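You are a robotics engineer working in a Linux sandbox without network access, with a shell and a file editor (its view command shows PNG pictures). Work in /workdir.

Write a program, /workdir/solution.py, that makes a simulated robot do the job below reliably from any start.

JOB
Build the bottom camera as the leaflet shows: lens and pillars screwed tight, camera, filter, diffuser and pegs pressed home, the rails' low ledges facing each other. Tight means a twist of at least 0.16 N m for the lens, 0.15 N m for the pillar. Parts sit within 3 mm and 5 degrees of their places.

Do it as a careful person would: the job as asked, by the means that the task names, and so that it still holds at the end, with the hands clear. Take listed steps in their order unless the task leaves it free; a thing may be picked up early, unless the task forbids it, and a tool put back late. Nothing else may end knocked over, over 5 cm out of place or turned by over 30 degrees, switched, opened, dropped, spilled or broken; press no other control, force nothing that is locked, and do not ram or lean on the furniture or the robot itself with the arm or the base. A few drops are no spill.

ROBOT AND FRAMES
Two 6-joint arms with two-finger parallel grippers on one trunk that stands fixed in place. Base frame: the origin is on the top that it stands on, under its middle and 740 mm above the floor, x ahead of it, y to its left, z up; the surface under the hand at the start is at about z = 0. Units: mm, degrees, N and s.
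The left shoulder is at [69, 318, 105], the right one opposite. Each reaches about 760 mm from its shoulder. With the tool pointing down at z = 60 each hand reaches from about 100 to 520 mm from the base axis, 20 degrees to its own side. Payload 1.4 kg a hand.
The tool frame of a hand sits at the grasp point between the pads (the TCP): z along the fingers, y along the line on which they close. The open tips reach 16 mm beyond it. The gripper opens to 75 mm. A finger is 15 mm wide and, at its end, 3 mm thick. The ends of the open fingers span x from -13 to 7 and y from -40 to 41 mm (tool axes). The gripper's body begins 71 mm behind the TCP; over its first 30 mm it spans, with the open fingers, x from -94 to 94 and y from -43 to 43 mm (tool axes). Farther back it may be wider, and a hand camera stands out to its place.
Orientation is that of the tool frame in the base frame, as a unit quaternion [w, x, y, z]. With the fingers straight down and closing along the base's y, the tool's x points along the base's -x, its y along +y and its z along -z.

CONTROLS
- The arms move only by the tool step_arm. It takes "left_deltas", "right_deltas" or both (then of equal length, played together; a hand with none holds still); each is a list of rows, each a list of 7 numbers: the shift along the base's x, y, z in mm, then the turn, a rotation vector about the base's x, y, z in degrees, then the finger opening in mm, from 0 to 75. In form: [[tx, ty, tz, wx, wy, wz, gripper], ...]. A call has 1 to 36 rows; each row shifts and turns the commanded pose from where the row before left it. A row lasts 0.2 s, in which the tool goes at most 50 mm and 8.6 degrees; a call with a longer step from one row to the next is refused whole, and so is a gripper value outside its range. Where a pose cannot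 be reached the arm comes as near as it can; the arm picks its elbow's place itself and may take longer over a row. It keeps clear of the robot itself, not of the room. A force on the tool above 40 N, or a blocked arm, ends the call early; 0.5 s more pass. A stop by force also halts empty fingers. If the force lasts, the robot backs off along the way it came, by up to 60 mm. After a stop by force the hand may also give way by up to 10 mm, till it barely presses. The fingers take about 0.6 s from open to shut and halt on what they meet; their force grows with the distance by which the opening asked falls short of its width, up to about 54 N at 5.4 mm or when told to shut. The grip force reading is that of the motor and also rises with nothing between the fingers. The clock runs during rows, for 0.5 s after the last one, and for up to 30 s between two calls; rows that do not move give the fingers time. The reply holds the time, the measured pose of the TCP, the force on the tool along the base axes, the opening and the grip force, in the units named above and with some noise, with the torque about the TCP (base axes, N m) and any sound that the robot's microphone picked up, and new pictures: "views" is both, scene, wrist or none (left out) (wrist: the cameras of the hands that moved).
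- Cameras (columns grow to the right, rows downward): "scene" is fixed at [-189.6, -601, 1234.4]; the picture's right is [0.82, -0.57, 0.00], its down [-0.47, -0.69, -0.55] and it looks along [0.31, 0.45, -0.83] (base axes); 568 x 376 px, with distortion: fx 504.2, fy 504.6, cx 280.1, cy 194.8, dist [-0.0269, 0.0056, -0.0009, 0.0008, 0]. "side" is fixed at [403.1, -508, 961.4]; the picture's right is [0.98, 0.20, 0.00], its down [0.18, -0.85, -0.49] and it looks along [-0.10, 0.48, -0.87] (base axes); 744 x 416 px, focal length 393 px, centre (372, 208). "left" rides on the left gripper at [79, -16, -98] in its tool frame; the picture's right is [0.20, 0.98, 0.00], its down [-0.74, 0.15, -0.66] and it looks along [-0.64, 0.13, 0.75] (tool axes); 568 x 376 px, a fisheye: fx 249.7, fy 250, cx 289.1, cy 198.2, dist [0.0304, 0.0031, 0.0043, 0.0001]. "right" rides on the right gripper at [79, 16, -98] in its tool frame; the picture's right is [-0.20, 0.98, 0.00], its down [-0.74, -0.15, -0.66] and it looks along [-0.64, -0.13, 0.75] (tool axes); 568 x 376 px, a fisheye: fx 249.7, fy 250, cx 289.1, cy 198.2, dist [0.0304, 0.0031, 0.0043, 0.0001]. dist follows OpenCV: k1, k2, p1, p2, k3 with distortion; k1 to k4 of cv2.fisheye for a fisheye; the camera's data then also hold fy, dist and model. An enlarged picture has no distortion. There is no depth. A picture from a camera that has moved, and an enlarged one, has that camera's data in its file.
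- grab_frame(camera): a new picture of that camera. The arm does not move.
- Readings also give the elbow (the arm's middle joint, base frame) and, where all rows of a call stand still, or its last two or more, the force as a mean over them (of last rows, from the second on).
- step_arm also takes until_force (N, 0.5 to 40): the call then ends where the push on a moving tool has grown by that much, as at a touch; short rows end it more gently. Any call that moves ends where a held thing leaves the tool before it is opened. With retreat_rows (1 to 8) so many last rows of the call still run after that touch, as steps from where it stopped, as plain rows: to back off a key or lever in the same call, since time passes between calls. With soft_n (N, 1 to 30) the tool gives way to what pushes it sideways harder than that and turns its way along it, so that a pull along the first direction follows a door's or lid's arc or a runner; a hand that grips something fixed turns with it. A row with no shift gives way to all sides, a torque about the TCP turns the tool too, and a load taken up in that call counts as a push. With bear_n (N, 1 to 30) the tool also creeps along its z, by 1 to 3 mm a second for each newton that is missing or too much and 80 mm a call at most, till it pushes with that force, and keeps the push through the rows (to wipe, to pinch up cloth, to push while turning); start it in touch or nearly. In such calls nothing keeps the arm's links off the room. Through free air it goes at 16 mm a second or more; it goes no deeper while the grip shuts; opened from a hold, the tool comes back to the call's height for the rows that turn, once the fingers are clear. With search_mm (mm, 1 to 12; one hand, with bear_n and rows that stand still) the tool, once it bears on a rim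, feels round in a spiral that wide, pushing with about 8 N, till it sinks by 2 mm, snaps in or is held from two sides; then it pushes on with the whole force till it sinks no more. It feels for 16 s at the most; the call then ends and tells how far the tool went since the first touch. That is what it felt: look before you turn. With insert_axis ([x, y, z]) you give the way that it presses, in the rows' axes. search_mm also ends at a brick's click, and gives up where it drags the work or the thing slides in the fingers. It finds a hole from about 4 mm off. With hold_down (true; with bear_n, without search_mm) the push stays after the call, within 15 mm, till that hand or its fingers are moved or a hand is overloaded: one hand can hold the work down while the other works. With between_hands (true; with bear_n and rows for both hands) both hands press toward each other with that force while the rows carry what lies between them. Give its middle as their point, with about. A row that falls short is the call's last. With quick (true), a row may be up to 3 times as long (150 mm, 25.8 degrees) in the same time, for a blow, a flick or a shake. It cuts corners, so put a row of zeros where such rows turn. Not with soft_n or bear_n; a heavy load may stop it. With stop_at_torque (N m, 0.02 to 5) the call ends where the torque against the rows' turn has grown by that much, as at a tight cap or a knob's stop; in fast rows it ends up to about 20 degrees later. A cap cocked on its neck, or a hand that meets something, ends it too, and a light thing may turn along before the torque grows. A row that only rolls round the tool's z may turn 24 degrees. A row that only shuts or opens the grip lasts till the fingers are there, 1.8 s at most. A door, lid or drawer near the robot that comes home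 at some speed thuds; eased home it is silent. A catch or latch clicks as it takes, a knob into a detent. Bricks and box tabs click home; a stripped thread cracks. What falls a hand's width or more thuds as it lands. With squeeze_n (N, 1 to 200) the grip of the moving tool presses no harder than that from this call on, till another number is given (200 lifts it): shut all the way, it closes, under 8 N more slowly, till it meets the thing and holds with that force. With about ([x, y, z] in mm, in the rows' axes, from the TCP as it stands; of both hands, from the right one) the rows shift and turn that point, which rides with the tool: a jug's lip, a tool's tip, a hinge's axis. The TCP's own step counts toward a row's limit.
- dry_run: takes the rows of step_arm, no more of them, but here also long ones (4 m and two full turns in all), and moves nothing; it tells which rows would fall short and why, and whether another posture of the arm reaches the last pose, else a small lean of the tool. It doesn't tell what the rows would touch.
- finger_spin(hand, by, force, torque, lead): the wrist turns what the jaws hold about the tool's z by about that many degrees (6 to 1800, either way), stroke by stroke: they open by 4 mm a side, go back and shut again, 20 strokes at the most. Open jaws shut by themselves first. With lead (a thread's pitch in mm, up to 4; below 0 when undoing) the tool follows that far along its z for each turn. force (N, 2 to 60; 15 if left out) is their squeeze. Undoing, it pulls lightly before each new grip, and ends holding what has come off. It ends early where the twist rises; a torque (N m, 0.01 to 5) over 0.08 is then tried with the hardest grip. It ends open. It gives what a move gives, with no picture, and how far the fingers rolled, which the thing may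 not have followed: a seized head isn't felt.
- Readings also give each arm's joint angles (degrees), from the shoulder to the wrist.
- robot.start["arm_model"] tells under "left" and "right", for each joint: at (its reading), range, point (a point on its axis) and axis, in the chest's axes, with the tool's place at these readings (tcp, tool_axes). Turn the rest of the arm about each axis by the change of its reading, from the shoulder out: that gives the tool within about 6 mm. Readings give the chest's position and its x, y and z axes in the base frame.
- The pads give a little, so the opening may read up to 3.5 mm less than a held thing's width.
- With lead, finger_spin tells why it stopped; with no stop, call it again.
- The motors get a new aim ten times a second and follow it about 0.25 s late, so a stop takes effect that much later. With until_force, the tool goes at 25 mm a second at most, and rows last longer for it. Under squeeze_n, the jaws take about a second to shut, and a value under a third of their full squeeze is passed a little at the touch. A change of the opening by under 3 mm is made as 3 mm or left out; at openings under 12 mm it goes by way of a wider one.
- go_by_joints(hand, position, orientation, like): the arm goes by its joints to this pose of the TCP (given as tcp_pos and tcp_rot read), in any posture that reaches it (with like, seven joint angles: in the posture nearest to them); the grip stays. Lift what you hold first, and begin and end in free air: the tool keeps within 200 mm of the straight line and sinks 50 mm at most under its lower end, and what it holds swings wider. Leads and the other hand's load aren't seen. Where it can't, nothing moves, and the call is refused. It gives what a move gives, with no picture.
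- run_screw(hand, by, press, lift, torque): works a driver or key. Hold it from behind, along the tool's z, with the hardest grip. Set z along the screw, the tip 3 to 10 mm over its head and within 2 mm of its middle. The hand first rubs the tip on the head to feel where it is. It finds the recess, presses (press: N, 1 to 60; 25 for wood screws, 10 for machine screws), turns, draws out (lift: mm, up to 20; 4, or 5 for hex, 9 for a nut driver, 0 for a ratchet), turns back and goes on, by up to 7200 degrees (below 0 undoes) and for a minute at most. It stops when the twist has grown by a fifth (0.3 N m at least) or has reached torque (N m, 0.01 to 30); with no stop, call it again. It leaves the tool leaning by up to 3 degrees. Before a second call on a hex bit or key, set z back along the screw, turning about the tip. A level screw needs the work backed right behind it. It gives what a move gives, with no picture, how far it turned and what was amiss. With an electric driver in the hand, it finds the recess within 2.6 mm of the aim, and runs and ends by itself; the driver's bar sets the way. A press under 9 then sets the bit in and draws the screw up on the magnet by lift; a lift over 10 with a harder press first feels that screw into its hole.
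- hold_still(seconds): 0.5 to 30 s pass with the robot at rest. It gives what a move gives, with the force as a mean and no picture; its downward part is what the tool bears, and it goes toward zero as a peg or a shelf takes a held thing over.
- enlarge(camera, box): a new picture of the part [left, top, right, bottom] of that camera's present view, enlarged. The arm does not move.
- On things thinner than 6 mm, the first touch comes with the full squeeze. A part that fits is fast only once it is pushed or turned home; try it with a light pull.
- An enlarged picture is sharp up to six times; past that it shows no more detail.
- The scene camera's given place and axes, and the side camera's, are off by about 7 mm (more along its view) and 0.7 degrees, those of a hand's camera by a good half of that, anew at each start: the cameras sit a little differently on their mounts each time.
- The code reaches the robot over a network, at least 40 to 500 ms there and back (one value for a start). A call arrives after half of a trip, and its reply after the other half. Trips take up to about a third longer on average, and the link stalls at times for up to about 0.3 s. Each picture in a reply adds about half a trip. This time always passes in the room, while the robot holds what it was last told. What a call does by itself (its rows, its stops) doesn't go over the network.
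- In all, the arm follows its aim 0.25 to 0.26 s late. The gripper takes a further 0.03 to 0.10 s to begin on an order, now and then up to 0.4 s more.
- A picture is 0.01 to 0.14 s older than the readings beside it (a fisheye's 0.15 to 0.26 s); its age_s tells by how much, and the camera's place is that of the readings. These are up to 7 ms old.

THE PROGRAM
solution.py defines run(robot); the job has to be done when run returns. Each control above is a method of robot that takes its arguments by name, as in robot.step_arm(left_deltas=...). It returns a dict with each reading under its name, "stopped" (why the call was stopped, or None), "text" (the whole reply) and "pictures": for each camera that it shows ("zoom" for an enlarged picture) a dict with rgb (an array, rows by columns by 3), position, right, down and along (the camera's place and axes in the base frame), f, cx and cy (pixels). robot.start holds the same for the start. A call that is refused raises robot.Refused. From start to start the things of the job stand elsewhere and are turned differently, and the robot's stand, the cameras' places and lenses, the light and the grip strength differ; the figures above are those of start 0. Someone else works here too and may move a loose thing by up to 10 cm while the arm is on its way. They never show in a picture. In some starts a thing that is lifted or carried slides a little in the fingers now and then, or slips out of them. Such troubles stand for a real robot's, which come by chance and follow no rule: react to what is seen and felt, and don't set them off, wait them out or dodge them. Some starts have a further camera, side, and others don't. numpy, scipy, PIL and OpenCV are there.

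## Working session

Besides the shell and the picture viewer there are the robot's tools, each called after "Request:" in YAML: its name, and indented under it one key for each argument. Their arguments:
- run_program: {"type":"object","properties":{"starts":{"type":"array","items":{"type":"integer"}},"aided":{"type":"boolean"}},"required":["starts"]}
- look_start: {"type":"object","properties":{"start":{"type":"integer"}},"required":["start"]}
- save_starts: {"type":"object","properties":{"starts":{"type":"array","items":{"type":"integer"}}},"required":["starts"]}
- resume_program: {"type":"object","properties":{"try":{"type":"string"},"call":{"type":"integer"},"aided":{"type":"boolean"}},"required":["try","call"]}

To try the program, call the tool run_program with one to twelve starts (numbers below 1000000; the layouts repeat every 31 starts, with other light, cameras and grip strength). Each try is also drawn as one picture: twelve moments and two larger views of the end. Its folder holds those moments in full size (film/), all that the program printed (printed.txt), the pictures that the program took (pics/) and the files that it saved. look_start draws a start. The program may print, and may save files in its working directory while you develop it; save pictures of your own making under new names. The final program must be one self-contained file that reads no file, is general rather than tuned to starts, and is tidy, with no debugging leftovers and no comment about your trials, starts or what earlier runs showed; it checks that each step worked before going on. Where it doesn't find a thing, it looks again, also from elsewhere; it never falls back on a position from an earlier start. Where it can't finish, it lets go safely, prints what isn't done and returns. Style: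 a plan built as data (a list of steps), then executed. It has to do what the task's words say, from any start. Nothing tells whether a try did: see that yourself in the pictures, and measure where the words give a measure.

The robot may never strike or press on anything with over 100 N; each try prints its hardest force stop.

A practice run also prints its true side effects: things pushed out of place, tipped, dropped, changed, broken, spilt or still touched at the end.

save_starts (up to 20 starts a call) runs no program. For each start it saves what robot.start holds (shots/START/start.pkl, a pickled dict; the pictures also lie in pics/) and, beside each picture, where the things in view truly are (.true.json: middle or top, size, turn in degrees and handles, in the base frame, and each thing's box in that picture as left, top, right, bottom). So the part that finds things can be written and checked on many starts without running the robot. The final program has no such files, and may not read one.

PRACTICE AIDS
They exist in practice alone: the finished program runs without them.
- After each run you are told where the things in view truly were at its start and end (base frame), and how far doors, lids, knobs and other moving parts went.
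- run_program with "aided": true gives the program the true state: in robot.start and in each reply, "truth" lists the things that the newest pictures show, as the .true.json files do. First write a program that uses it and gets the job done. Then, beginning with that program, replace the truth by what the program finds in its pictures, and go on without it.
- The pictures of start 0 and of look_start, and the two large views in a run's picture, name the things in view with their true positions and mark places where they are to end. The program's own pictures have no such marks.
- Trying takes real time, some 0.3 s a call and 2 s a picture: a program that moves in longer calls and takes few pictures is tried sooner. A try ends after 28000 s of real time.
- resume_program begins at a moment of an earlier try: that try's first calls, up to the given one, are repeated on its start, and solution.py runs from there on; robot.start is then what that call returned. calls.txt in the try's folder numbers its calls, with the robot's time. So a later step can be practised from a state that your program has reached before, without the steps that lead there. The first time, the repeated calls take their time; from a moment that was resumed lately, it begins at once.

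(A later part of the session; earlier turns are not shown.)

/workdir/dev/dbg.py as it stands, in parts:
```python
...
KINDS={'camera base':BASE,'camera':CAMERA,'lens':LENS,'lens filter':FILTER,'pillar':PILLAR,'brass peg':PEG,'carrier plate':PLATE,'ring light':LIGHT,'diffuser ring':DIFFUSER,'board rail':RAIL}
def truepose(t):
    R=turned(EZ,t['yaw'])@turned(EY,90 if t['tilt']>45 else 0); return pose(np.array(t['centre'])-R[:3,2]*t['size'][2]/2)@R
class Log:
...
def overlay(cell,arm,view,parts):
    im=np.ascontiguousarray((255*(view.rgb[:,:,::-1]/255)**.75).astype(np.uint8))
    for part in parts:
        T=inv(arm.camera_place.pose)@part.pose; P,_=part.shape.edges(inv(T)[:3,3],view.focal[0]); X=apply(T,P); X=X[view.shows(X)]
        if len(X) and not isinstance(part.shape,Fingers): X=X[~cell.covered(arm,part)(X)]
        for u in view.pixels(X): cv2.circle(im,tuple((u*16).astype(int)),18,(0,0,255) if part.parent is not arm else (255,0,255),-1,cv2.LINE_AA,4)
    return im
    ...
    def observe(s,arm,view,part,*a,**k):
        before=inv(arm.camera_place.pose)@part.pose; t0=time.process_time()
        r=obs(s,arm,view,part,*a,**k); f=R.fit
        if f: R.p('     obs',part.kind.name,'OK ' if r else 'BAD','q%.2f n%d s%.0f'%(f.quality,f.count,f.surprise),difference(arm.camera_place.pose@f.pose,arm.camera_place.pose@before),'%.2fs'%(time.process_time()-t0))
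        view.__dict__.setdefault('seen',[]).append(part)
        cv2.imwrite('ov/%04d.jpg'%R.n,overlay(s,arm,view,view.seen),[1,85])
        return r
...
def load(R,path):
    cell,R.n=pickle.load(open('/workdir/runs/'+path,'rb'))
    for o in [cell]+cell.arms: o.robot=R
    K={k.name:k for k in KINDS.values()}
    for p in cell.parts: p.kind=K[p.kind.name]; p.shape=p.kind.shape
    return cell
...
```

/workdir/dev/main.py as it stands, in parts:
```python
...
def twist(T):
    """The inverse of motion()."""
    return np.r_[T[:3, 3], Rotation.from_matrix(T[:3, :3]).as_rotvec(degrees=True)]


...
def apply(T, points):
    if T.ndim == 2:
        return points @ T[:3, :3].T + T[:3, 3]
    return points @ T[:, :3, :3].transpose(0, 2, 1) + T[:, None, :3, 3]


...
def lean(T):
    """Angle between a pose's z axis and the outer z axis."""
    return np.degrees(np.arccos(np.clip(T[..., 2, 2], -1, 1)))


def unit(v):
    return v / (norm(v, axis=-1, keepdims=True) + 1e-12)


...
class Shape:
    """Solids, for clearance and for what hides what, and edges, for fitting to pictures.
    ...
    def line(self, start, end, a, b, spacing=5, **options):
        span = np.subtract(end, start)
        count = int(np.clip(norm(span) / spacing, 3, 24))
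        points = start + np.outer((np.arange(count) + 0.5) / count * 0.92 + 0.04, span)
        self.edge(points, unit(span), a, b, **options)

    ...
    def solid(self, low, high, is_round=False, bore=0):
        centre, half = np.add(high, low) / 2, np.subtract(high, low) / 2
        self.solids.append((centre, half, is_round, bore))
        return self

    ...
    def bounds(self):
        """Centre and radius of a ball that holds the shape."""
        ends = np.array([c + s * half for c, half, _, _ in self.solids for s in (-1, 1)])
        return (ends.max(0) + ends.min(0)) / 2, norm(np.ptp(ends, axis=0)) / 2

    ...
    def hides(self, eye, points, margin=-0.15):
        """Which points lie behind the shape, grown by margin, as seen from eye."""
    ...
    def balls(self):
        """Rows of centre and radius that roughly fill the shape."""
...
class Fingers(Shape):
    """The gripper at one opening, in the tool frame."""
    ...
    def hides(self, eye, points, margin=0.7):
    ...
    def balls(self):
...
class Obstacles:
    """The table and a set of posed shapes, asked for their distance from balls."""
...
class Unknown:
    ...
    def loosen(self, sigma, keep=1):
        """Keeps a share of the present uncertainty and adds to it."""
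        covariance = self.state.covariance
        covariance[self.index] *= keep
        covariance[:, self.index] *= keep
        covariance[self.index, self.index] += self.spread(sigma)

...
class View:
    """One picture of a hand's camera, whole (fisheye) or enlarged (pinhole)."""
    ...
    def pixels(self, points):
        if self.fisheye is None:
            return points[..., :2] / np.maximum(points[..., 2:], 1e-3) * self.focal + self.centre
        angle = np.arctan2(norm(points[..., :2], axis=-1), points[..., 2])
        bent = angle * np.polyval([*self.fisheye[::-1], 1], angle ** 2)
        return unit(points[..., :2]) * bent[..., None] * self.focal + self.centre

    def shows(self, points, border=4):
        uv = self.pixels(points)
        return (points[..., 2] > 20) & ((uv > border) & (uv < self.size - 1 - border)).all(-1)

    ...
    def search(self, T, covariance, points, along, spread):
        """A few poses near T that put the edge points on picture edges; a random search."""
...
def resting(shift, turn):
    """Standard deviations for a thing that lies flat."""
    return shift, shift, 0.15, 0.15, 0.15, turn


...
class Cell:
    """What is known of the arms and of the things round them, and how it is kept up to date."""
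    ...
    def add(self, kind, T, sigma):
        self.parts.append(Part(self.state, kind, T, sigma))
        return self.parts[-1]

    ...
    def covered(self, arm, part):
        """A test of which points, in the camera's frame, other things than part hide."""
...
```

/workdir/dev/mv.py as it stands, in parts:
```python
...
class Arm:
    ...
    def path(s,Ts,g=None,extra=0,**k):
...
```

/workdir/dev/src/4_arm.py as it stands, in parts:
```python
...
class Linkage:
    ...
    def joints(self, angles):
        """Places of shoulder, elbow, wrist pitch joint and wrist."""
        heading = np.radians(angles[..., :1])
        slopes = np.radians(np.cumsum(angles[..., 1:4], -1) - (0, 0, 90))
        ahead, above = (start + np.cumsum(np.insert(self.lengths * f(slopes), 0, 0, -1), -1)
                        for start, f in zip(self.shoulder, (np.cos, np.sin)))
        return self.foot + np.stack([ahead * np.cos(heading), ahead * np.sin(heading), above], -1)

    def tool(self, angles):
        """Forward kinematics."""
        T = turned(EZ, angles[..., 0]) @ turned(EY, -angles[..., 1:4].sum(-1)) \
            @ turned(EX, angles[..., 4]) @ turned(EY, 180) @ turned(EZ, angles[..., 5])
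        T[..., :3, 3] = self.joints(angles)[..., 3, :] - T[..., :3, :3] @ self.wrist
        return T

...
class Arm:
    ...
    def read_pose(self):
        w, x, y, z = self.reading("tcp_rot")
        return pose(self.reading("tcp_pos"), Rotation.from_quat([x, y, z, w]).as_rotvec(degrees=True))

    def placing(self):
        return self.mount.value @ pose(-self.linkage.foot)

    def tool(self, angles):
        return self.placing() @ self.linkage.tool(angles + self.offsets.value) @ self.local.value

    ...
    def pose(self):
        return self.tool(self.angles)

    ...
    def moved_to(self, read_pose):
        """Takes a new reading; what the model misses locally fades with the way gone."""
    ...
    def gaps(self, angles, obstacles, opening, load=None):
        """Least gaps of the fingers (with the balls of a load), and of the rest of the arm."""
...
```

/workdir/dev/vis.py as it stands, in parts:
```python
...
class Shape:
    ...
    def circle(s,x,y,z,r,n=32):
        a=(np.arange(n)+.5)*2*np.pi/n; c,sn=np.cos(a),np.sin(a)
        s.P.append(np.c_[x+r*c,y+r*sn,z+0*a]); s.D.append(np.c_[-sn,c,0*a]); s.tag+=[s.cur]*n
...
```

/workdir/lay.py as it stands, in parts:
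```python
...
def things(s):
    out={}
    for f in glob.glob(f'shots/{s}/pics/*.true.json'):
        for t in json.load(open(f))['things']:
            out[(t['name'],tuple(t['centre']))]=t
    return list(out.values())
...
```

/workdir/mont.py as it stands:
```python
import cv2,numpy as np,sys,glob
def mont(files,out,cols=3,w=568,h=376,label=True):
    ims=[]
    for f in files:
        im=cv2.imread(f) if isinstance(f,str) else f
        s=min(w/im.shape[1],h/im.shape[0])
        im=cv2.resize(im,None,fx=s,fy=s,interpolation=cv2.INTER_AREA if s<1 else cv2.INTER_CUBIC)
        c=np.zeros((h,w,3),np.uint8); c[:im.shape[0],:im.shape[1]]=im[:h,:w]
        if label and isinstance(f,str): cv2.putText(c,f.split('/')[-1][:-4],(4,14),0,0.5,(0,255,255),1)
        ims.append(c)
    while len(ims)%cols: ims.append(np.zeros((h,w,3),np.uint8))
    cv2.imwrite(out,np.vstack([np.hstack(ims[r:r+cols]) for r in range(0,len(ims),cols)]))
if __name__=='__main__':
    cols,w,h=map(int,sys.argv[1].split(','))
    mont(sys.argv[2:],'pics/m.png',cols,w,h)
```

View /workdir/pics/sv0.png

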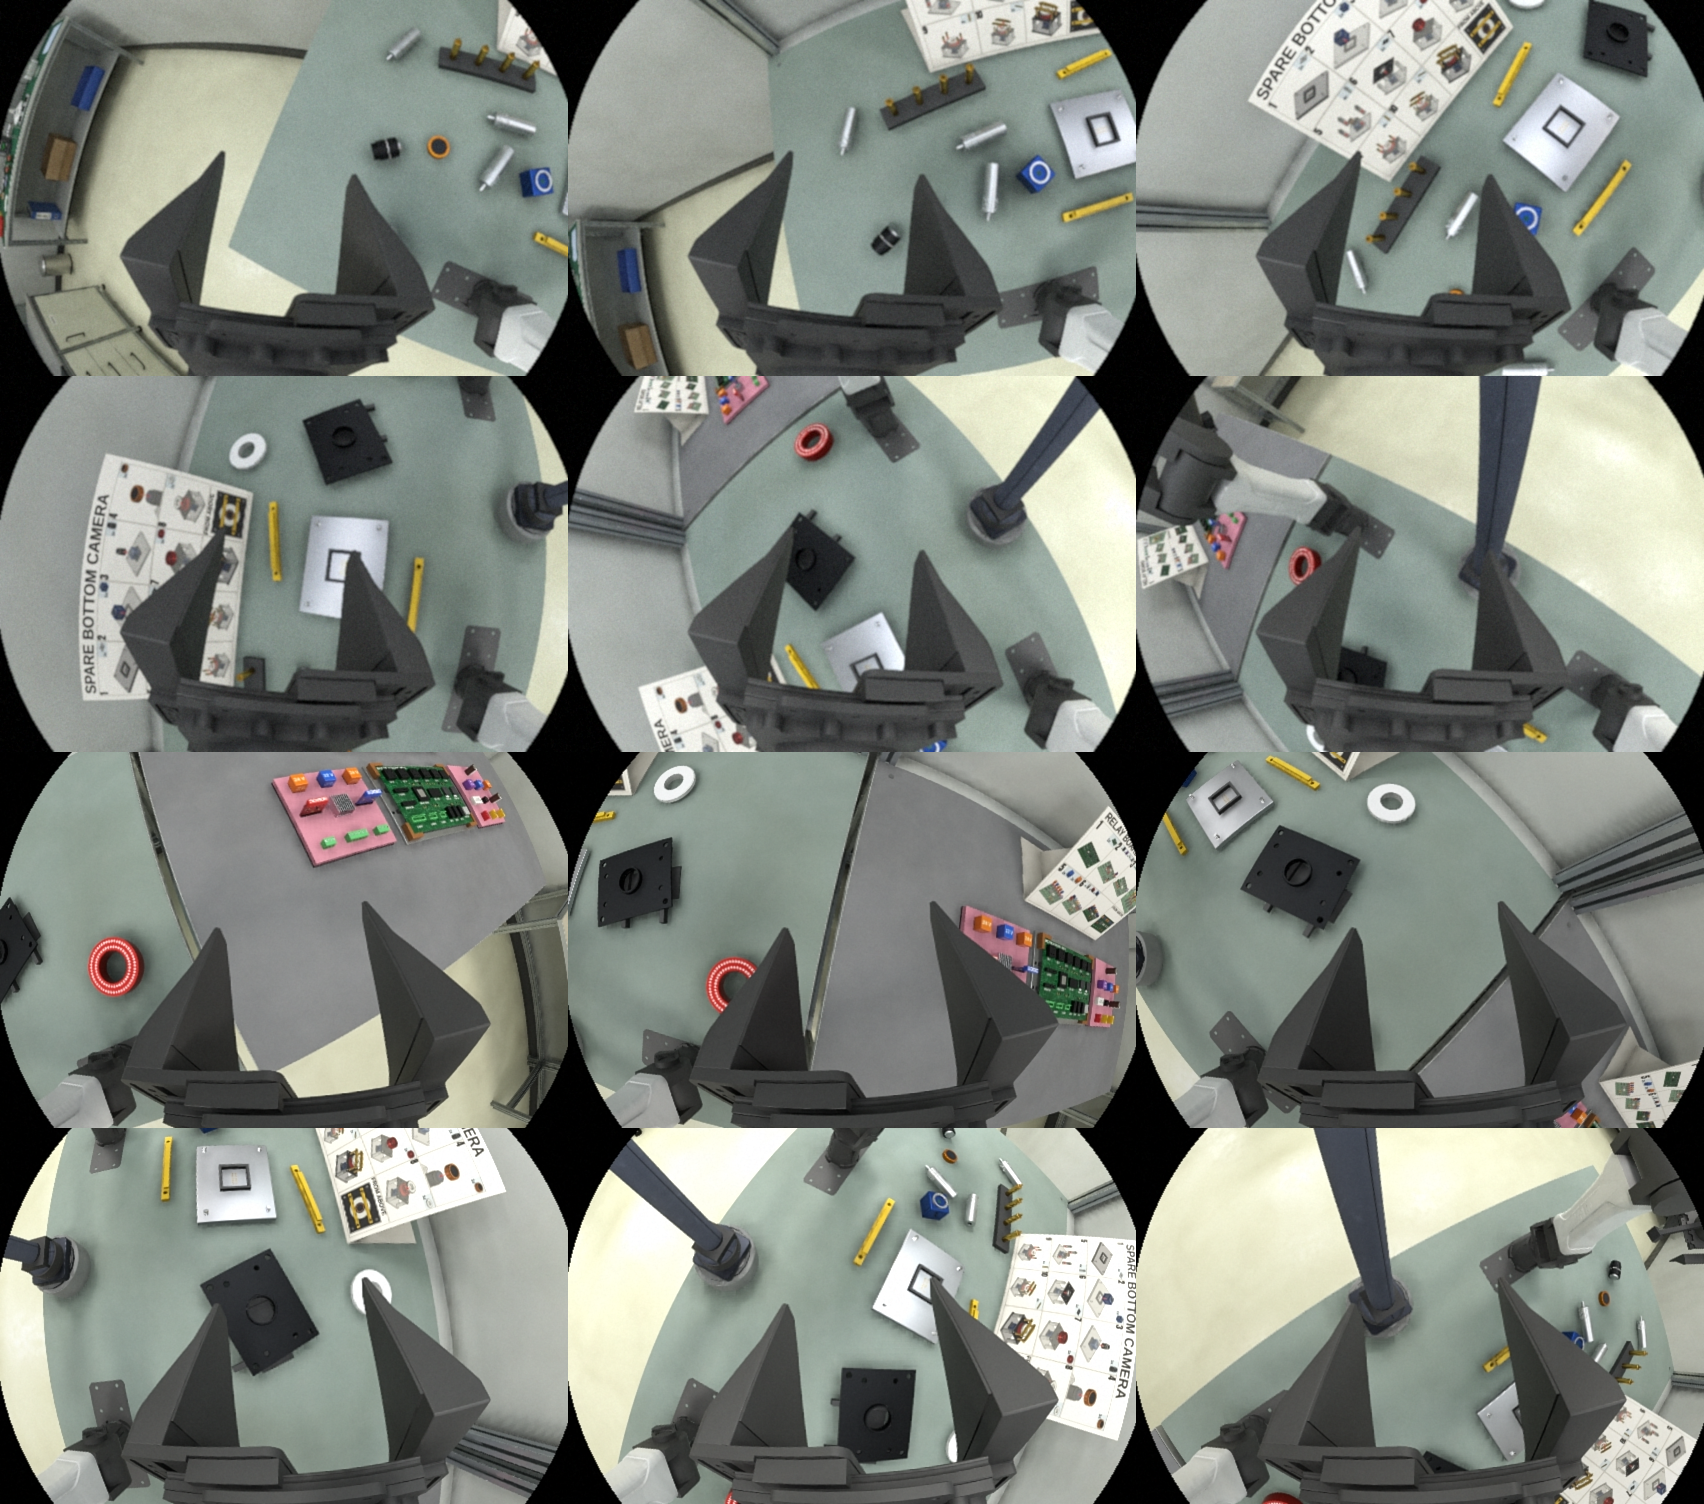

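```bash
cd /workdir; cat > /tmp/t.py <<'EOF'
import sys; sys.path.insert(0,'/workdir/dev')
from dbg import *
Q=[];Y=[];S=[]
for s in range(8):
    d=pickle.load(open(f'/workdir/runs/029_start{s}/data.pkl','rb'))
    for q,t in d['dry']:
        if 'every row' in t: Q.append(q);Y.append(1);S.append(0)
        elif "robot's body" in t and 'no clear' in t: Q.append(q);Y.append(0);S.append(float(re.search(r'short by ([\d.]+)',t)[1]))
Q=np.array(Q);Y=np.array(Y,bool);S=np.array(S)
class F: pass
R=F(); R.start=d['start']; cell=Cell(R); a=cell.arms[0]; print(a.linkage.foot)
T=a.tool(Q)
def g(shape,P): return np.array(a.gaps(Q,Obstacles([(pose(P),shape)]),75))
Obstacles.FAR=150.
import types
def gg(shape,P):
    o=Obstacles([(pose(P),shape)]); f=Fingers(75).balls(); cam=apply(a.camera_place.value,np.array([(-8,0,-11),(8,0,-11)])); out=[]
    for b in (f,Fingers.BODY[:12],Fingers.BODY[12:],np.c_[cam,(18,18)]): out.append(o.gaps(apply(T,b[:,:3]),b[:,3],floor=-999))
    return np.array(out)
col=gg(Shape().solid((-50,-50,0),(50,50,135),True),(60,300,0)); mast=gg(Shape().solid((-55,-55,0),(55,55,130),True).solid((-200,-40,130),(35,40,900)),(0,0,0))
J=a.linkage.joints(Q); u=unit(J[:,1]-J[:,0]); up=[]
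cam=apply(a.camera_place.value,np.array([(-8,0,-11),(8,0,-11)]))
for b in (Fingers(75).balls(),Fingers.BODY[:12],Fingers.BODY[12:],np.c_[cam,(18,18)]):
    P=apply(T,b[:,:3])-J[:,:1]; t=(P*u[:,None]).sum(-1).clip(0,264); up.append((norm(P-t[...,None]*u[:,None],axis=2)-b[:,3]-35).min(1))
up=np.array(up)
nearmast=mast.min(0)<col.min(0)
m=np.minimum(col.min(0),mast.min(0))
for name,sel in (('col',~nearmast),('mast',nearmast)):
  for lo in range(-10,110,10):
    k=sel&(m>=lo)&(m<lo+10); print(name,lo,(k&Y).sum(),(k&~Y).sum())
print('bad with big gap')
for i in np.argsort(-m*(~Y))[:30]: print(Q[i].round(),T[i,:3,3].round(),col[:,i].round(),mast[:,i].min().round(),up[:,i].round(),S[i])
print('ok with small gap')
for i in np.argsort(np.where(Y,m,999))[:15]: print(Q[i].round(),T[i,:3,3].round(),col[:,i].round(),mast[:,i].min().round(),up[:,i].round())
Q=np.array([[86.7,124,-131,23.3,-21.4,40],[89.1,126,-131.3,23.4,-21.7,40.7],[103,131.6,-135,19,-27,49],[98.6,124.5,-140.9,15.6,-27.9,49.6]]);T=a.tool(Q);print(T[:,:3,3],gg(Shape().solid((-50,-50,0),(50,50,135),True),(60,300,0)).T)
EOF
python /tmp/t.py
```

```text
[ 59.8 300.    0. ]
col -10 0 30
col 0 8 22
col 10 18 14
col 20 28 9
col 30 19 3
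col 40 25 2
col 50 24 1
col 60 13 0
col 70 21 0
col 80 19 0
col 90 10 0
col 100 4 0
mast -10 0 0
mast 0 1 1
mast 10 1 3
mast 20 1 0
mast 30 2 0
mast 40 1 0
mast 50 4 0
mast 60 3 0
mast 70 2 0
mast 80 0 0
mast 90 0 0
mast 100 1 0
bad with big gap
[ 132.  114. -144.   41.  -47. -102.] [ 62. 525.  67.] [ 53.  61.  56. 147.] 150.0 [ 65.  65.  57. 167.] 3.0
[ 119.   67. -127.    2.  -57.  -25.] [141. 463.  86.] [ 49.  65.  82. 100.] 150.0 [47. 57. 70. 63.] 6.0
[ 113.   86. -130.   12.  -49.  -40.] [150. 454.  74.] [46. 61. 80. 92.] 150.0 [48. 59. 75. 87.] 4.0
[ -33.   79. -139.   34.  -49.  -56.] [ 68. 115.  18.] [ 37.  57.  67. 109.] 53.0 [ 64.  67.  72. 102.] 240.0
[ 100.  116. -146.   40.  -34. -114.] [153. 495.  35.] [ 37.  46.  48. 150.] 150.0 [ 56.  52.  50. 175.] 17.0
[ 112.  111. -126.    9.  -26.   94.] [ 37. 448.  44.] [34. 57. 69. 91.] 150.0 [30. 53. 77. 90.] 19.0
[  22.   83. -122.    7.   20.   37.] [121. 413.  40.] [28. 60. 93. 48.] 150.0 [25. 54. 83. 42.] 11.0
[ 128.  100. -141.   27.  -34.  -59.] [100. 451.  19.] [25. 39. 50. 92.] 150.0 [ 38.  42.  47. 101.] 36.0
[  60.  137. -149.   62.  -23.   13.] [220. 465.  49.] [107.  93.  42.  23.] 150.0 [105.  89.  51.  39.] 15.0
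[ -62.   97. -123.    6.   -1.   -9.] [ 94. 214.  47.] [29. 53. 47. 22.] 61.0 [41. 50. 50. -3.] 182.0
[ 100.  126. -121.   -3.   -3.   -3.] [ 56. 384. 100.] [22. 31. 44. 50.] 150.0 [ 27.  45.  47. -12.] 6.0
[ -23.  125. -142.   28.  -38.   68.] [160. 182.  18.] [26. 33. 35. 22.] 106.0 [32. 32. 45. 40.] 175.0
[ -65.   80. -117.    3.   -2.   11.] [103. 211.  37.] [36. 78. 83. 21.] 56.0 [59. 70. 67. -1.] 179.0
[  32.   72. -123.    7.   24.   23.] [ 82. 413.  33.] [20. 52. 85. 30.] 150.0 [22. 49. 67. 12.] 41.0
[  35.  122. -148.   34.   36.   93.] [ 95. 487.  38.] [ 20.  34.  30. 102.] 150.0 [ 46.  43.  31. 118.] 11.0
[  70.  100. -123.   11.    5.   36.] [ 64. 429.  43.] [34. 56. 71. 19.] 150.0 [29. 54. 76. 27.] 19.0
[  55.  119. -151.   42.   28.  112.] [ 59. 497.   9.] [ 18.  30.  32. 133.] 150.0 [ 55.  48.  30. 138.] 27.0
[-110.   56. -133.   17.   52.   31.] [173. 185.  32.] [18. 35. 53. 56.] 54.0 [44. 53. 66. 32.] 206.0
[  39.  105. -152.   39.   55.   82.] [ 35. 486.  43.] [16. 21. 24. 74.] 150.0 [55. 47. 19. 87.] 33.0
[ -68.  114. -129.   13.   -6.  -37.] [ 61. 176.  47.] [16. 34. 43. 40.] 55.0 [11. 32. 59. 55.] 228.0
[ -85.   49. -140.   11.   68.   13.] [223. 257.  73.] [15. 18. 21. 25.] 105.0 [35. 32. 27.  3.] 121.0
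[  20.  112. -137.   10.   46. -111.] [134. 425.  29.] [14. 33. 41. 94.] 150.0 [ 23.  31.  42. 105.] 4.0
[ -81.   82. -156.   57.   62.   74.] [236. 244.  17.] [14. 16. 16. 59.] 117.0 [68. 58. 27. 63.] 140.0
[ 133.  137. -151.   49.  -66.   47.] [ 62. 500.  63.] [58. 52. 26. 14.] 150.0 [62. 52. 36. 50.] 56.0
[ -16.  105. -156.   45.  -65.  -77.] [ 97. 113.  59.] [25. 25. 14. 76.] 70.0 [58. 47. 10. 90.] 238.0
[ -91.  138. -156.   71.   24.  -16.] [115.  77.  30.] [103.  89.  35.  40.] 13.0 [105.  88.  43.  73.] 374.0
[ -96.  136. -156.   63.   27.  -26.] [ 98. 100.   6.] [78. 68. 29. 29.] 13.0 [88. 72. 33. 71.] 366.0
[-101.   82. -149.   86.   55.  110.] [174.  59.  11.] [100. 104.  91. 146.] 12.0 [135. 131.  91. 140.] 287.0
[  36.  112. -144.   20.   53. -103.] [ 79. 446.  10.] [12. 23. 30. 64.] 150.0 [ 32.  31.  28. 100.] 40.0
[  -3.   87. -144.   28.   47.   43.] [128. 439.  27.] [12. 23. 34. 30.] 150.0 [35. 33. 37. 38.] 18.0
ok with small gap
[  32.  114. -126.   18.  -14.   36.] [195. 368.  50.] [53. 59. 56.  0.] 150.0 [51. 59. 67.  7.]
[  70.  121. -121.   -3.  -21.  -98.] [199. 390. 117.] [  4.  26.  43. 146.] 150.0 [ 12.  44.  76. 186.]
[ -11.  149. -125.   17.   33.  -36.] [217. 342. 152.] [43. 52. 60.  4.] 150.0 [72. 71. 65. 20.]
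[-81.  94. -80.   6.   0.  13.] [114.  15. 189.] [150. 150. 150. 105.] 6.0 [200. 196. 167. 108.]
[  29.  126. -154.   33.  -45. -108.] [232. 228.  40.] [  9.   6.   6. 122.] 150.0 [ 42.  30.   4. 136.]
[  44.  131. -131.   17.  -26.   53.] [194. 370.  70.] [30. 34. 40.  6.] 150.0 [30. 39. 54.  9.]
[  64.  121. -125.    4.   -5.  -63.] [157. 381.  79.] [ 7. 27. 46. 84.] 150.0 [ 13.  41.  69. 109.]
[  49.  128. -128.    8.   20.  102.] [ 83. 473.  97.] [  8.  26.  38. 119.] 150.0 [  4.  32.  63. 156.]
[ -11.  128. -122.   17.   10.  -22.] [223. 282. 102.] [63. 57. 55.  9.] 150.0 [73. 76. 72. 26.]
[ -48.  121. -133.    0.   53. -103.] [206. 297.  74.] [10. 21. 28. 65.] 118.0 [12. 22. 49. 67.]
[  10.  143. -127.   12.   32.  -44.] [180. 386. 117.] [24. 29. 44. 11.] 150.0 [48. 50. 54. 20.]
[  41.  115. -136.   44.    5.   -2.] [202. 441.  17.] [116. 101.  62.  11.] 150.0 [113.  97.  59.  12.]
[ 132.  124. -147.   19.  -63.  -94.] [117. 487. 117.] [ 23.  19.  12. 100.] 150.0 [ 32.  22.  17. 146.]
[   8.   98. -120.   12.    4.   20.] [192. 345.  45.] [64. 75. 72. 12.] 150.0 [61. 72. 76.  7.]
[ -61.  139. -120.   -2.   31.  -68.] [158. 229. 126.] [13. 42. 65. 39.] 113.0 [23. 45. 73. 58.]
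[[103.14 455.31  54.31]
 [ 97.1  458.04  57.82]
 [ 74.7  439.48  51.37]
 [ 95.38 386.98  15.3 ]] [[ 50.9   51.95  46.32  -2.08]
 [ 49.55  50.33  44.69  -1.72]
 [ 24.53  26.17  28.4   -8.49]
 [ -0.83  -0.81   6.37 -24.2 ]]
```

```bash
cd /workdir; cat > dev/sv.py <<'EOF'
import sys; sys.path.insert(0,'/workdir/dev')
from dbg import *
import glob,json
class F:
    def p(s,*a): pass
def alltruth(s):
    import lay; cwd=os.getcwd(); os.chdir('/workdir'); T=lay.things(s); os.chdir(cwd)
    return T
def setup(s):
    run=sorted(glob.glob(f'/workdir/runs/0[23][09]_start{s}/data.pkl'))[-1]
    d=pickle.load(open(run,'rb')); R=F(); cell=load(R,run.split('runs/')[1].replace('data','s'))
    T={}
    for v in d['views']:
        for t in v[3] or []:
            if not any(u['name']==t['name'] and norm(np.subtract(u['centre'],t['centre']))<12 for u in T.values()): T[len(T)]=t
    return cell,d,list(T.values())
def goto(cell,v):
    a=cell.arms[v[0]=='right']; a.reply=v[4]; view=View(v[2]); a.moved_to(view.read_pose@inv(a.read_camera)); return a,view
def calibrated(s):
    cell,d,T=setup(s)
    for t in T: cell.add(KINDS[t['name']],truepose(t),resting(1,1))
    for p in cell.parts:
        if lean(p.pose)>45: p.loosen(resting(1,1))
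    order=[2,3,4,9,10,8,1,0,7,6,5,11]
    for rep in range(2):
      for i in order:
        a,view=goto(cell,d['views'][i])
        for p in sorted(cell.parts,key=lambda p:-p.shape.bounds()[1])[:99 if rep else 6]:
            if view.shows(apply(inv(a.camera_place.pose),p.middle),30): cell.observe(a,view,p,least_quality=.55)
    return cell,d,T
if __name__=='__main__':
    for s in range(8):
        cell,d,T=calibrated(s); print(s,len(T),[ (twist(a.placing()).round(1),a.offsets.value.round(1)) for a in cell.arms])
        ims=[]
        for v in d['views']:
            a,view=goto(cell,v); ims.append(overlay(cell,a,view,cell.parts))
        cv2.imwrite(f'/workdir/pics/sv{s}.png',np.vstack([np.hstack(ims[i:i+3]) for i in range(0,12,3)]))
        # orthophoto
        xs,ys=np.meshgrid(np.arange(850,-150,-2.5),np.arange(950,-1000,-2.5),indexing='ij'); G=np.stack([xs,ys,0*xs],-1).reshape(-1,3); best=np.full(len(G),1e9); O=np.zeros((len(G),3),np.uint8)
        for v in d['views']:
            a,view=goto(cell,v); X=apply(inv(a.camera_place.pose),G); ok=view.shows(X)&(X[:,2]/norm(X,axis=1)>.5); Fm=inv(a.camera_place.value); ok[ok]=~Fingers(75).hides(inv(Fm)[:3,3],apply(inv(Fm),X[ok]),5)
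            dist=norm(X,axis=1); ok&=dist<best; best[ok]=dist[ok]; uv=view.pixels(X[ok]).round().astype(int); O[ok]=view.rgb[uv[:,1],uv[:,0],::-1]
        O=O.reshape(*xs.shape,3).copy()
        for x in range(0,801,200): cv2.line(O,(0,int((850-x)/2.5)),(999,int((850-x)/2.5)),(0,0,255),1)
        for y in range(-800,801,400): cv2.line(O,(int((950-y)/2.5),0),(int((950-y)/2.5),999),(0,0,255),1)
        cv2.imwrite(f'/workdir/pics/or{s}.png',O)
        for o in [cell]+cell.arms: o.robot=None
        pickle.dump(cell,open(f'/tmp/cal{s}.pkl','wb'))
EOF
time python dev/sv.py; python mont.py 2,780,400 pics/or[0-7].png
```

```text
0 16 [(array([-23.7,   5.1,   1.7,  -0. ,  -0.5,  -0.4]), array([-0. , -0.7,  1.1,  4.1, -0.1,  1.2])), (array([ 6.5,  1.4, -4.4, -1. , -1.1, -1. ]), array([-0. , -0.3,  0.1, -1.2, -0.2, -0.7]))]
1 16 [(array([ 5.5,  2.7, -1.6,  0.4, -1. ,  0.2]), array([ 0. , -0.7,  0. , -0.7, -0.6,  2.8])), (array([-12.4,  -1.2,   2.7,   0. ,  -0.5,  -0.2]), array([-0. , -1. ,  0.8,  2.5, -0.4, -1.7]))]
2 16 [(array([-3.3,  2.1, -0.4,  0.2, -0.7,  0.5]), array([ 0. , -0.6,  0.7,  1.2, -0.8, -1. ])), (array([-4.4, -2.5, 12.9, -0.7,  3.3,  1.2]), array([ 0. , -2.4,  1.7, -1.3, -2.1,  3.3]))]
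3 16 [(array([ 8.2,  2.3, -1.5,  0.6, -0.4,  0.6]), array([ 0. , -0.5,  0.1, -2.1, -0.8,  0.3])), (array([-1.7, -3.4,  2.3,  0.3, -0.9,  0.3]), array([ 0. , -1.1,  0.2,  0.2, -0.8,  1.9]))]
4 17 [(array([-6.3,  6.1,  0.9,  0.3, -0.2,  0.3]), array([ 0. , -0.3,  0.5,  1.6, -1. ,  0.4])), (array([ 5.8,  2.4,  0.2,  0.1, -0.7,  0.1]), array([-0. , -0.5, -0.1, -1.7, -1.3, -2.4]))]
5 16 [(array([-18.1,   5.8,  -0.2,   0.5,  -0.8,  -0.1]), array([-0. , -0.2,  0.4,  3.7, -1.2,  1.4])), (array([-6.8, -2.7, -4. , -0.3, -1.1, -0.7]), array([-0. , -0.9,  1.1,  1.4,  0.9,  0.3]))]
6 16 [(array([-5.7,  7.4,  2.8,  0.4, -0.7, -0.1]), array([-0. , -1. ,  0.7,  1.1, -0.6,  0.9])), (array([-5.7,  1.2, -1.8,  0.1, -1.1,  0.5]), array([ 0. , -0.4,  0. ,  1. , -2.2, -0.5]))]
7 16 [(array([-23.6,   2.2,  -1.1,   0.2,  -0.2,   0.3]), array([ 0. , -1.1,  1.6,  4.2,  0.1, -0.1])), (array([-10.2,  -0.6,  -2.4,  -0.4,  -0.2,  -0.4]), array([ 0. , -1.2,  2.1, -0.1, -1.8,  3.7]))]
real	1m25.890s
user	1m4.847s
sys	0m20.500s
```

View /workdir/pics/m.png

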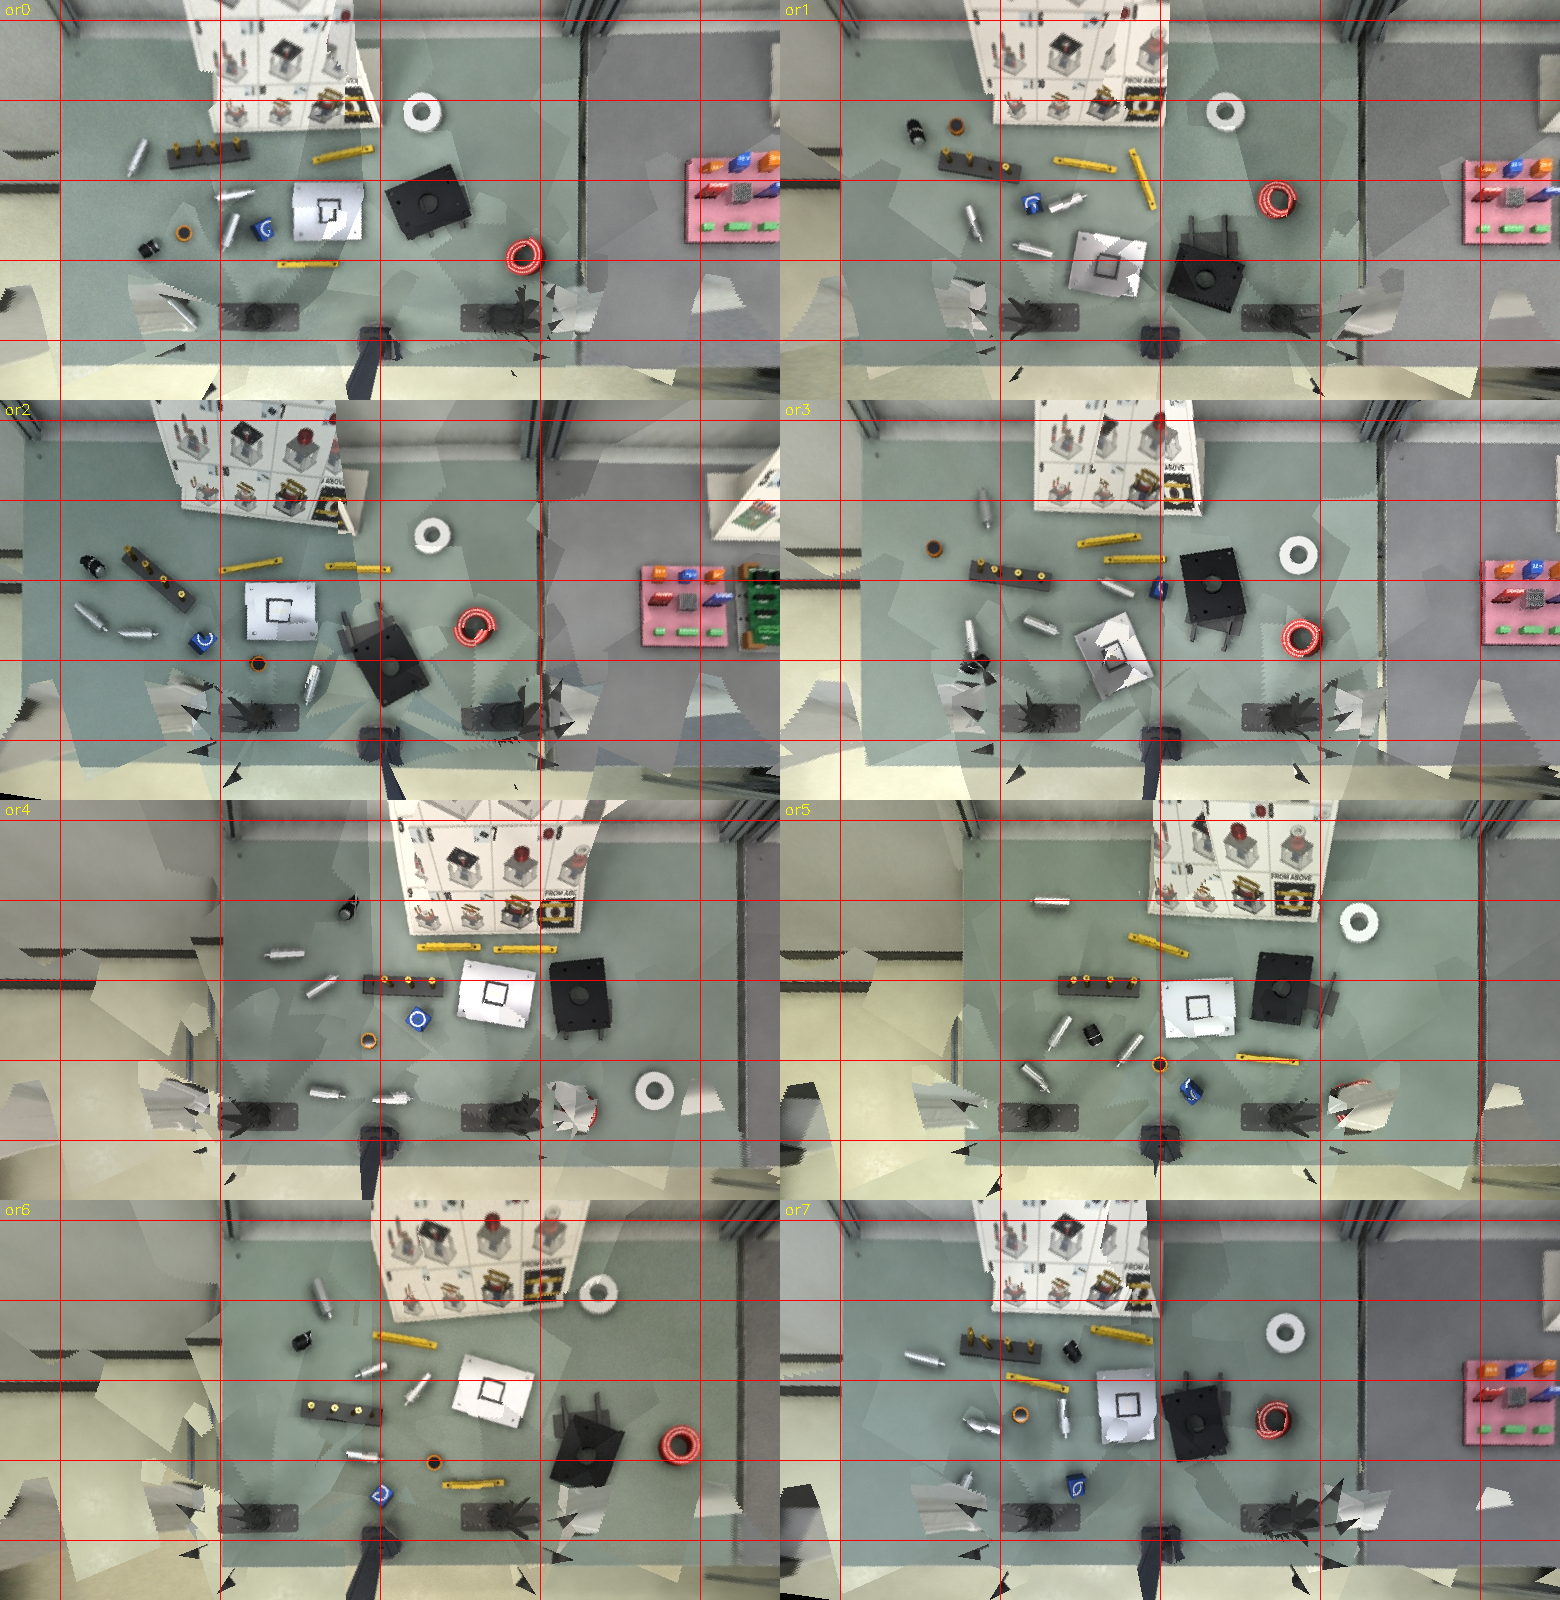

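```bash
cd /workdir; cat > /tmp/t.py <<'EOF'
import sys; sys.path.insert(0,'/workdir/dev')
from sv import *
import collections
def tints(view,cam):
    G=RANDOM.uniform((80,-450,0),(520,450,0),(3000,3)); X=apply(inv(cam),G); uv=view.pixels(X[view.shows(X)&(unit(X)[:,2]>.5)]).astype(int)
    L=np.log(cv2.GaussianBlur(view.rgb.astype(np.float32),(0,0),.8)+15); r,g,b=np.moveaxis(L,-1,0); C=np.stack([(r+g+b)/3,r-g,b-g],-1)
    S=C[uv[:,1],uv[:,0]]; S=S[np.abs(S[:,0]-np.median(S[:,0]))<.35]; S=S[S[:,1]<=np.percentile(S[:,1],70)]
    return C-np.median(S,0),np.median(S,0)
def inside(shape,n=150):
    w=np.array([h.prod() for _,h,_,_ in shape.solids]); out=[]
    for (c,h,rd,bore),k in zip(shape.solids,(w/w.sum()*n*3).astype(int)):
        P=RANDOM.uniform(-1,1,(k,3))*(h-1.5).clip(.1); r=norm(P[:,:2],axis=1); out.append(c+(P[(r<h[0]-1.5)&(r>bore+(bore>0)*1.5)] if rd else P))
    return RANDOM.permutation(np.vstack(out))[:n]
D=collections.defaultdict(list)
for s in range(8):
    _,d,T=setup(s); cell=pickle.load(open(f'/tmp/cal{s}.pkl','rb')); tb=[]
    for v in d['views']:
        a,view=goto(cell,v); cam=a.camera_place.pose; C,t=tints(view,cam); tb.append(t)
        for p in cell.parts:
            X=apply(inv(cam)@p.pose,inside(p.shape))
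            if view.shows(X,10).all() and norm(X[0])<600 and unit(X[0])[2]>.5 and not cell.covered(a,p)(X)[0:1].all() and not Fingers(75).hides(inv(inv(a.camera_place.value))[:3,3],apply(a.camera_place.value,X),4).any():
                uv=view.pixels(X).round().astype(int); D[p.kind.name].append(C[uv[:,1],uv[:,0]])
        uv=RANDOM.uniform((150,10),(420,150),(150,2)).astype(int); D['bg'].append(C[uv[:,1],uv[:,0]])
    print(s,np.array(tb)[:,1].round(2),np.array(tb)[:,0].round(1))
tiles=[]
for k,v in D.items():
    M=np.array([np.median(x,0) for x in v]); print('%-11s'%k,len(v),'medians 5/50/95',*np.percentile(M,(5,50,95),axis=0).T)
    A=np.vstack(v); im=np.full((300,600,3),255,np.uint8)
    for l,a,b in A[RANDOM.permutation(len(A))[:2500]]:
        cv2.circle(im,(int(120+a*100),int(120-b*100)),0,(0,0,0)); cv2.circle(im,(int(420+a*100),int(100-l*100)),0,(160,0,0))
    for x in (120,420): cv2.line(im,(x,0),(x,300),(0,0,255))
    cv2.line(im,(0,120),(300,120),(0,0,255)); cv2.line(im,(300,100),(600,100),(0,0,255)); cv2.putText(im,k,(5,20),0,.6,(0,0,0)); cv2.rectangle(im,(0,0),(599,299),(0,0,0)); tiles.append(im)
tiles.append(tiles[-1]*0); cv2.imwrite('/workdir/pics/m.png',np.vstack([np.hstack(tiles[i:i+3]) for i in range(0,12,3)]))
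EOF
python /tmp/t.py
```

```text
0 [-0.1  -0.1  -0.1  -0.1  -0.1  -0.02 -0.09 -0.09 -0.09 -0.09 -0.09 -0.01] [5.  5.  5.  5.  5.1 4.4 5.1 5.  5.  5.1 5.2 4.5]
1 [-0.07 -0.07 -0.07 -0.07 -0.07  0.01 -0.09 -0.09 -0.09 -0.09 -0.1  -0.01] [5.  5.1 5.  5.1 5.1 4.4 5.1 5.  4.9 5.  4.9 4.3]
2 [-0.13 -0.13 -0.13 -0.13 -0.13 -0.05 -0.08 -0.08 -0.08 -0.08 -0.08 -0.  ] [4.9 4.9 4.9 4.9 5.  4.4 5.  5.1 5.  5.1 5.1 4.4]
3 [-0.08 -0.08 -0.08 -0.08 -0.08 -0.01 -0.08 -0.08 -0.08 -0.08 -0.08 -0.  ] [5.  5.  5.  4.9 5.  4.4 5.2 5.2 5.1 5.1 5.2 4.6]
4 [-0.07 -0.07 -0.07 -0.07 -0.07  0.01 -0.06 -0.06 -0.06 -0.06 -0.06 -0.04] [4.9 4.9 4.9 5.  4.9 4.5 4.9 5.  5.  5.1 5.  4.7]
5 [-0.09 -0.09 -0.09 -0.09 -0.09 -0.01 -0.11 -0.1  -0.11 -0.11 -0.11 -0.03] [5.  4.9 5.  5.  5.  4.4 5.  5.1 5.  4.9 5.  4.6]
6 [-0.1  -0.09 -0.09 -0.09 -0.09 -0.01 -0.06 -0.06 -0.06 -0.06 -0.06  0.02] [5.  5.  5.  5.1 5.  4.4 5.  4.9 5.  4.9 4.9 4.4]
7 [-0.11 -0.11 -0.11 -0.11 -0.11 -0.02 -0.1  -0.1  -0.1  -0.1  -0.1  -0.01] [4.9 4.9 5.  4.9 5.  4.4 5.  4.9 4.9 4.8 4.9 4.5]
camera      31 medians 5/50/95 [-0.69 -0.45  0.36] [-0.3  -0.25 -0.18] [0.43 0.5  0.55]
lens        20 medians 5/50/95 [-1.17 -1.04 -0.86] [0.05 0.06 0.07] [0.04 0.06 0.08]
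filter      31 medians 5/50/95 [-1.03 -0.81 -0.03] [0.16 0.26 0.37] [-0.36 -0.15 -0.03]
pillar      85 medians 5/50/95 [-0.09  0.22  0.42] [0.04 0.07 0.08] [0.03 0.05 0.07]
peg         89 medians 5/50/95 [-1.01 -0.81 -0.27] [0.14 0.21 0.24] [-0.57 -0.48 -0.25]
bg          96 medians 5/50/95 [-0.11  0.02  0.9 ] [0.   0.01 0.1 ] [-0.09  0.    0.06]
base        18 medians 5/50/95 [0.03 0.3  0.42] [0.07 0.08 0.09] [0.06 0.07 0.09]
rail        52 medians 5/50/95 [-0.24 -0.09  0.03] [0.23 0.24 0.26] [-1.02 -0.91 -0.73]
plate       20 medians 5/50/95 [-1.27 -1.11 -0.91] [0.05 0.06 0.08] [0.07 0.08 0.09]
diffuser    14 medians 5/50/95 [0.09 0.46 0.51] [0.04 0.08 0.09] [0.03 0.05 0.06]
ring light  11 medians 5/50/95 [-0.23 -0.15 -0.04] [0.63 0.73 0.78] [0.01 0.02 0.03]
```

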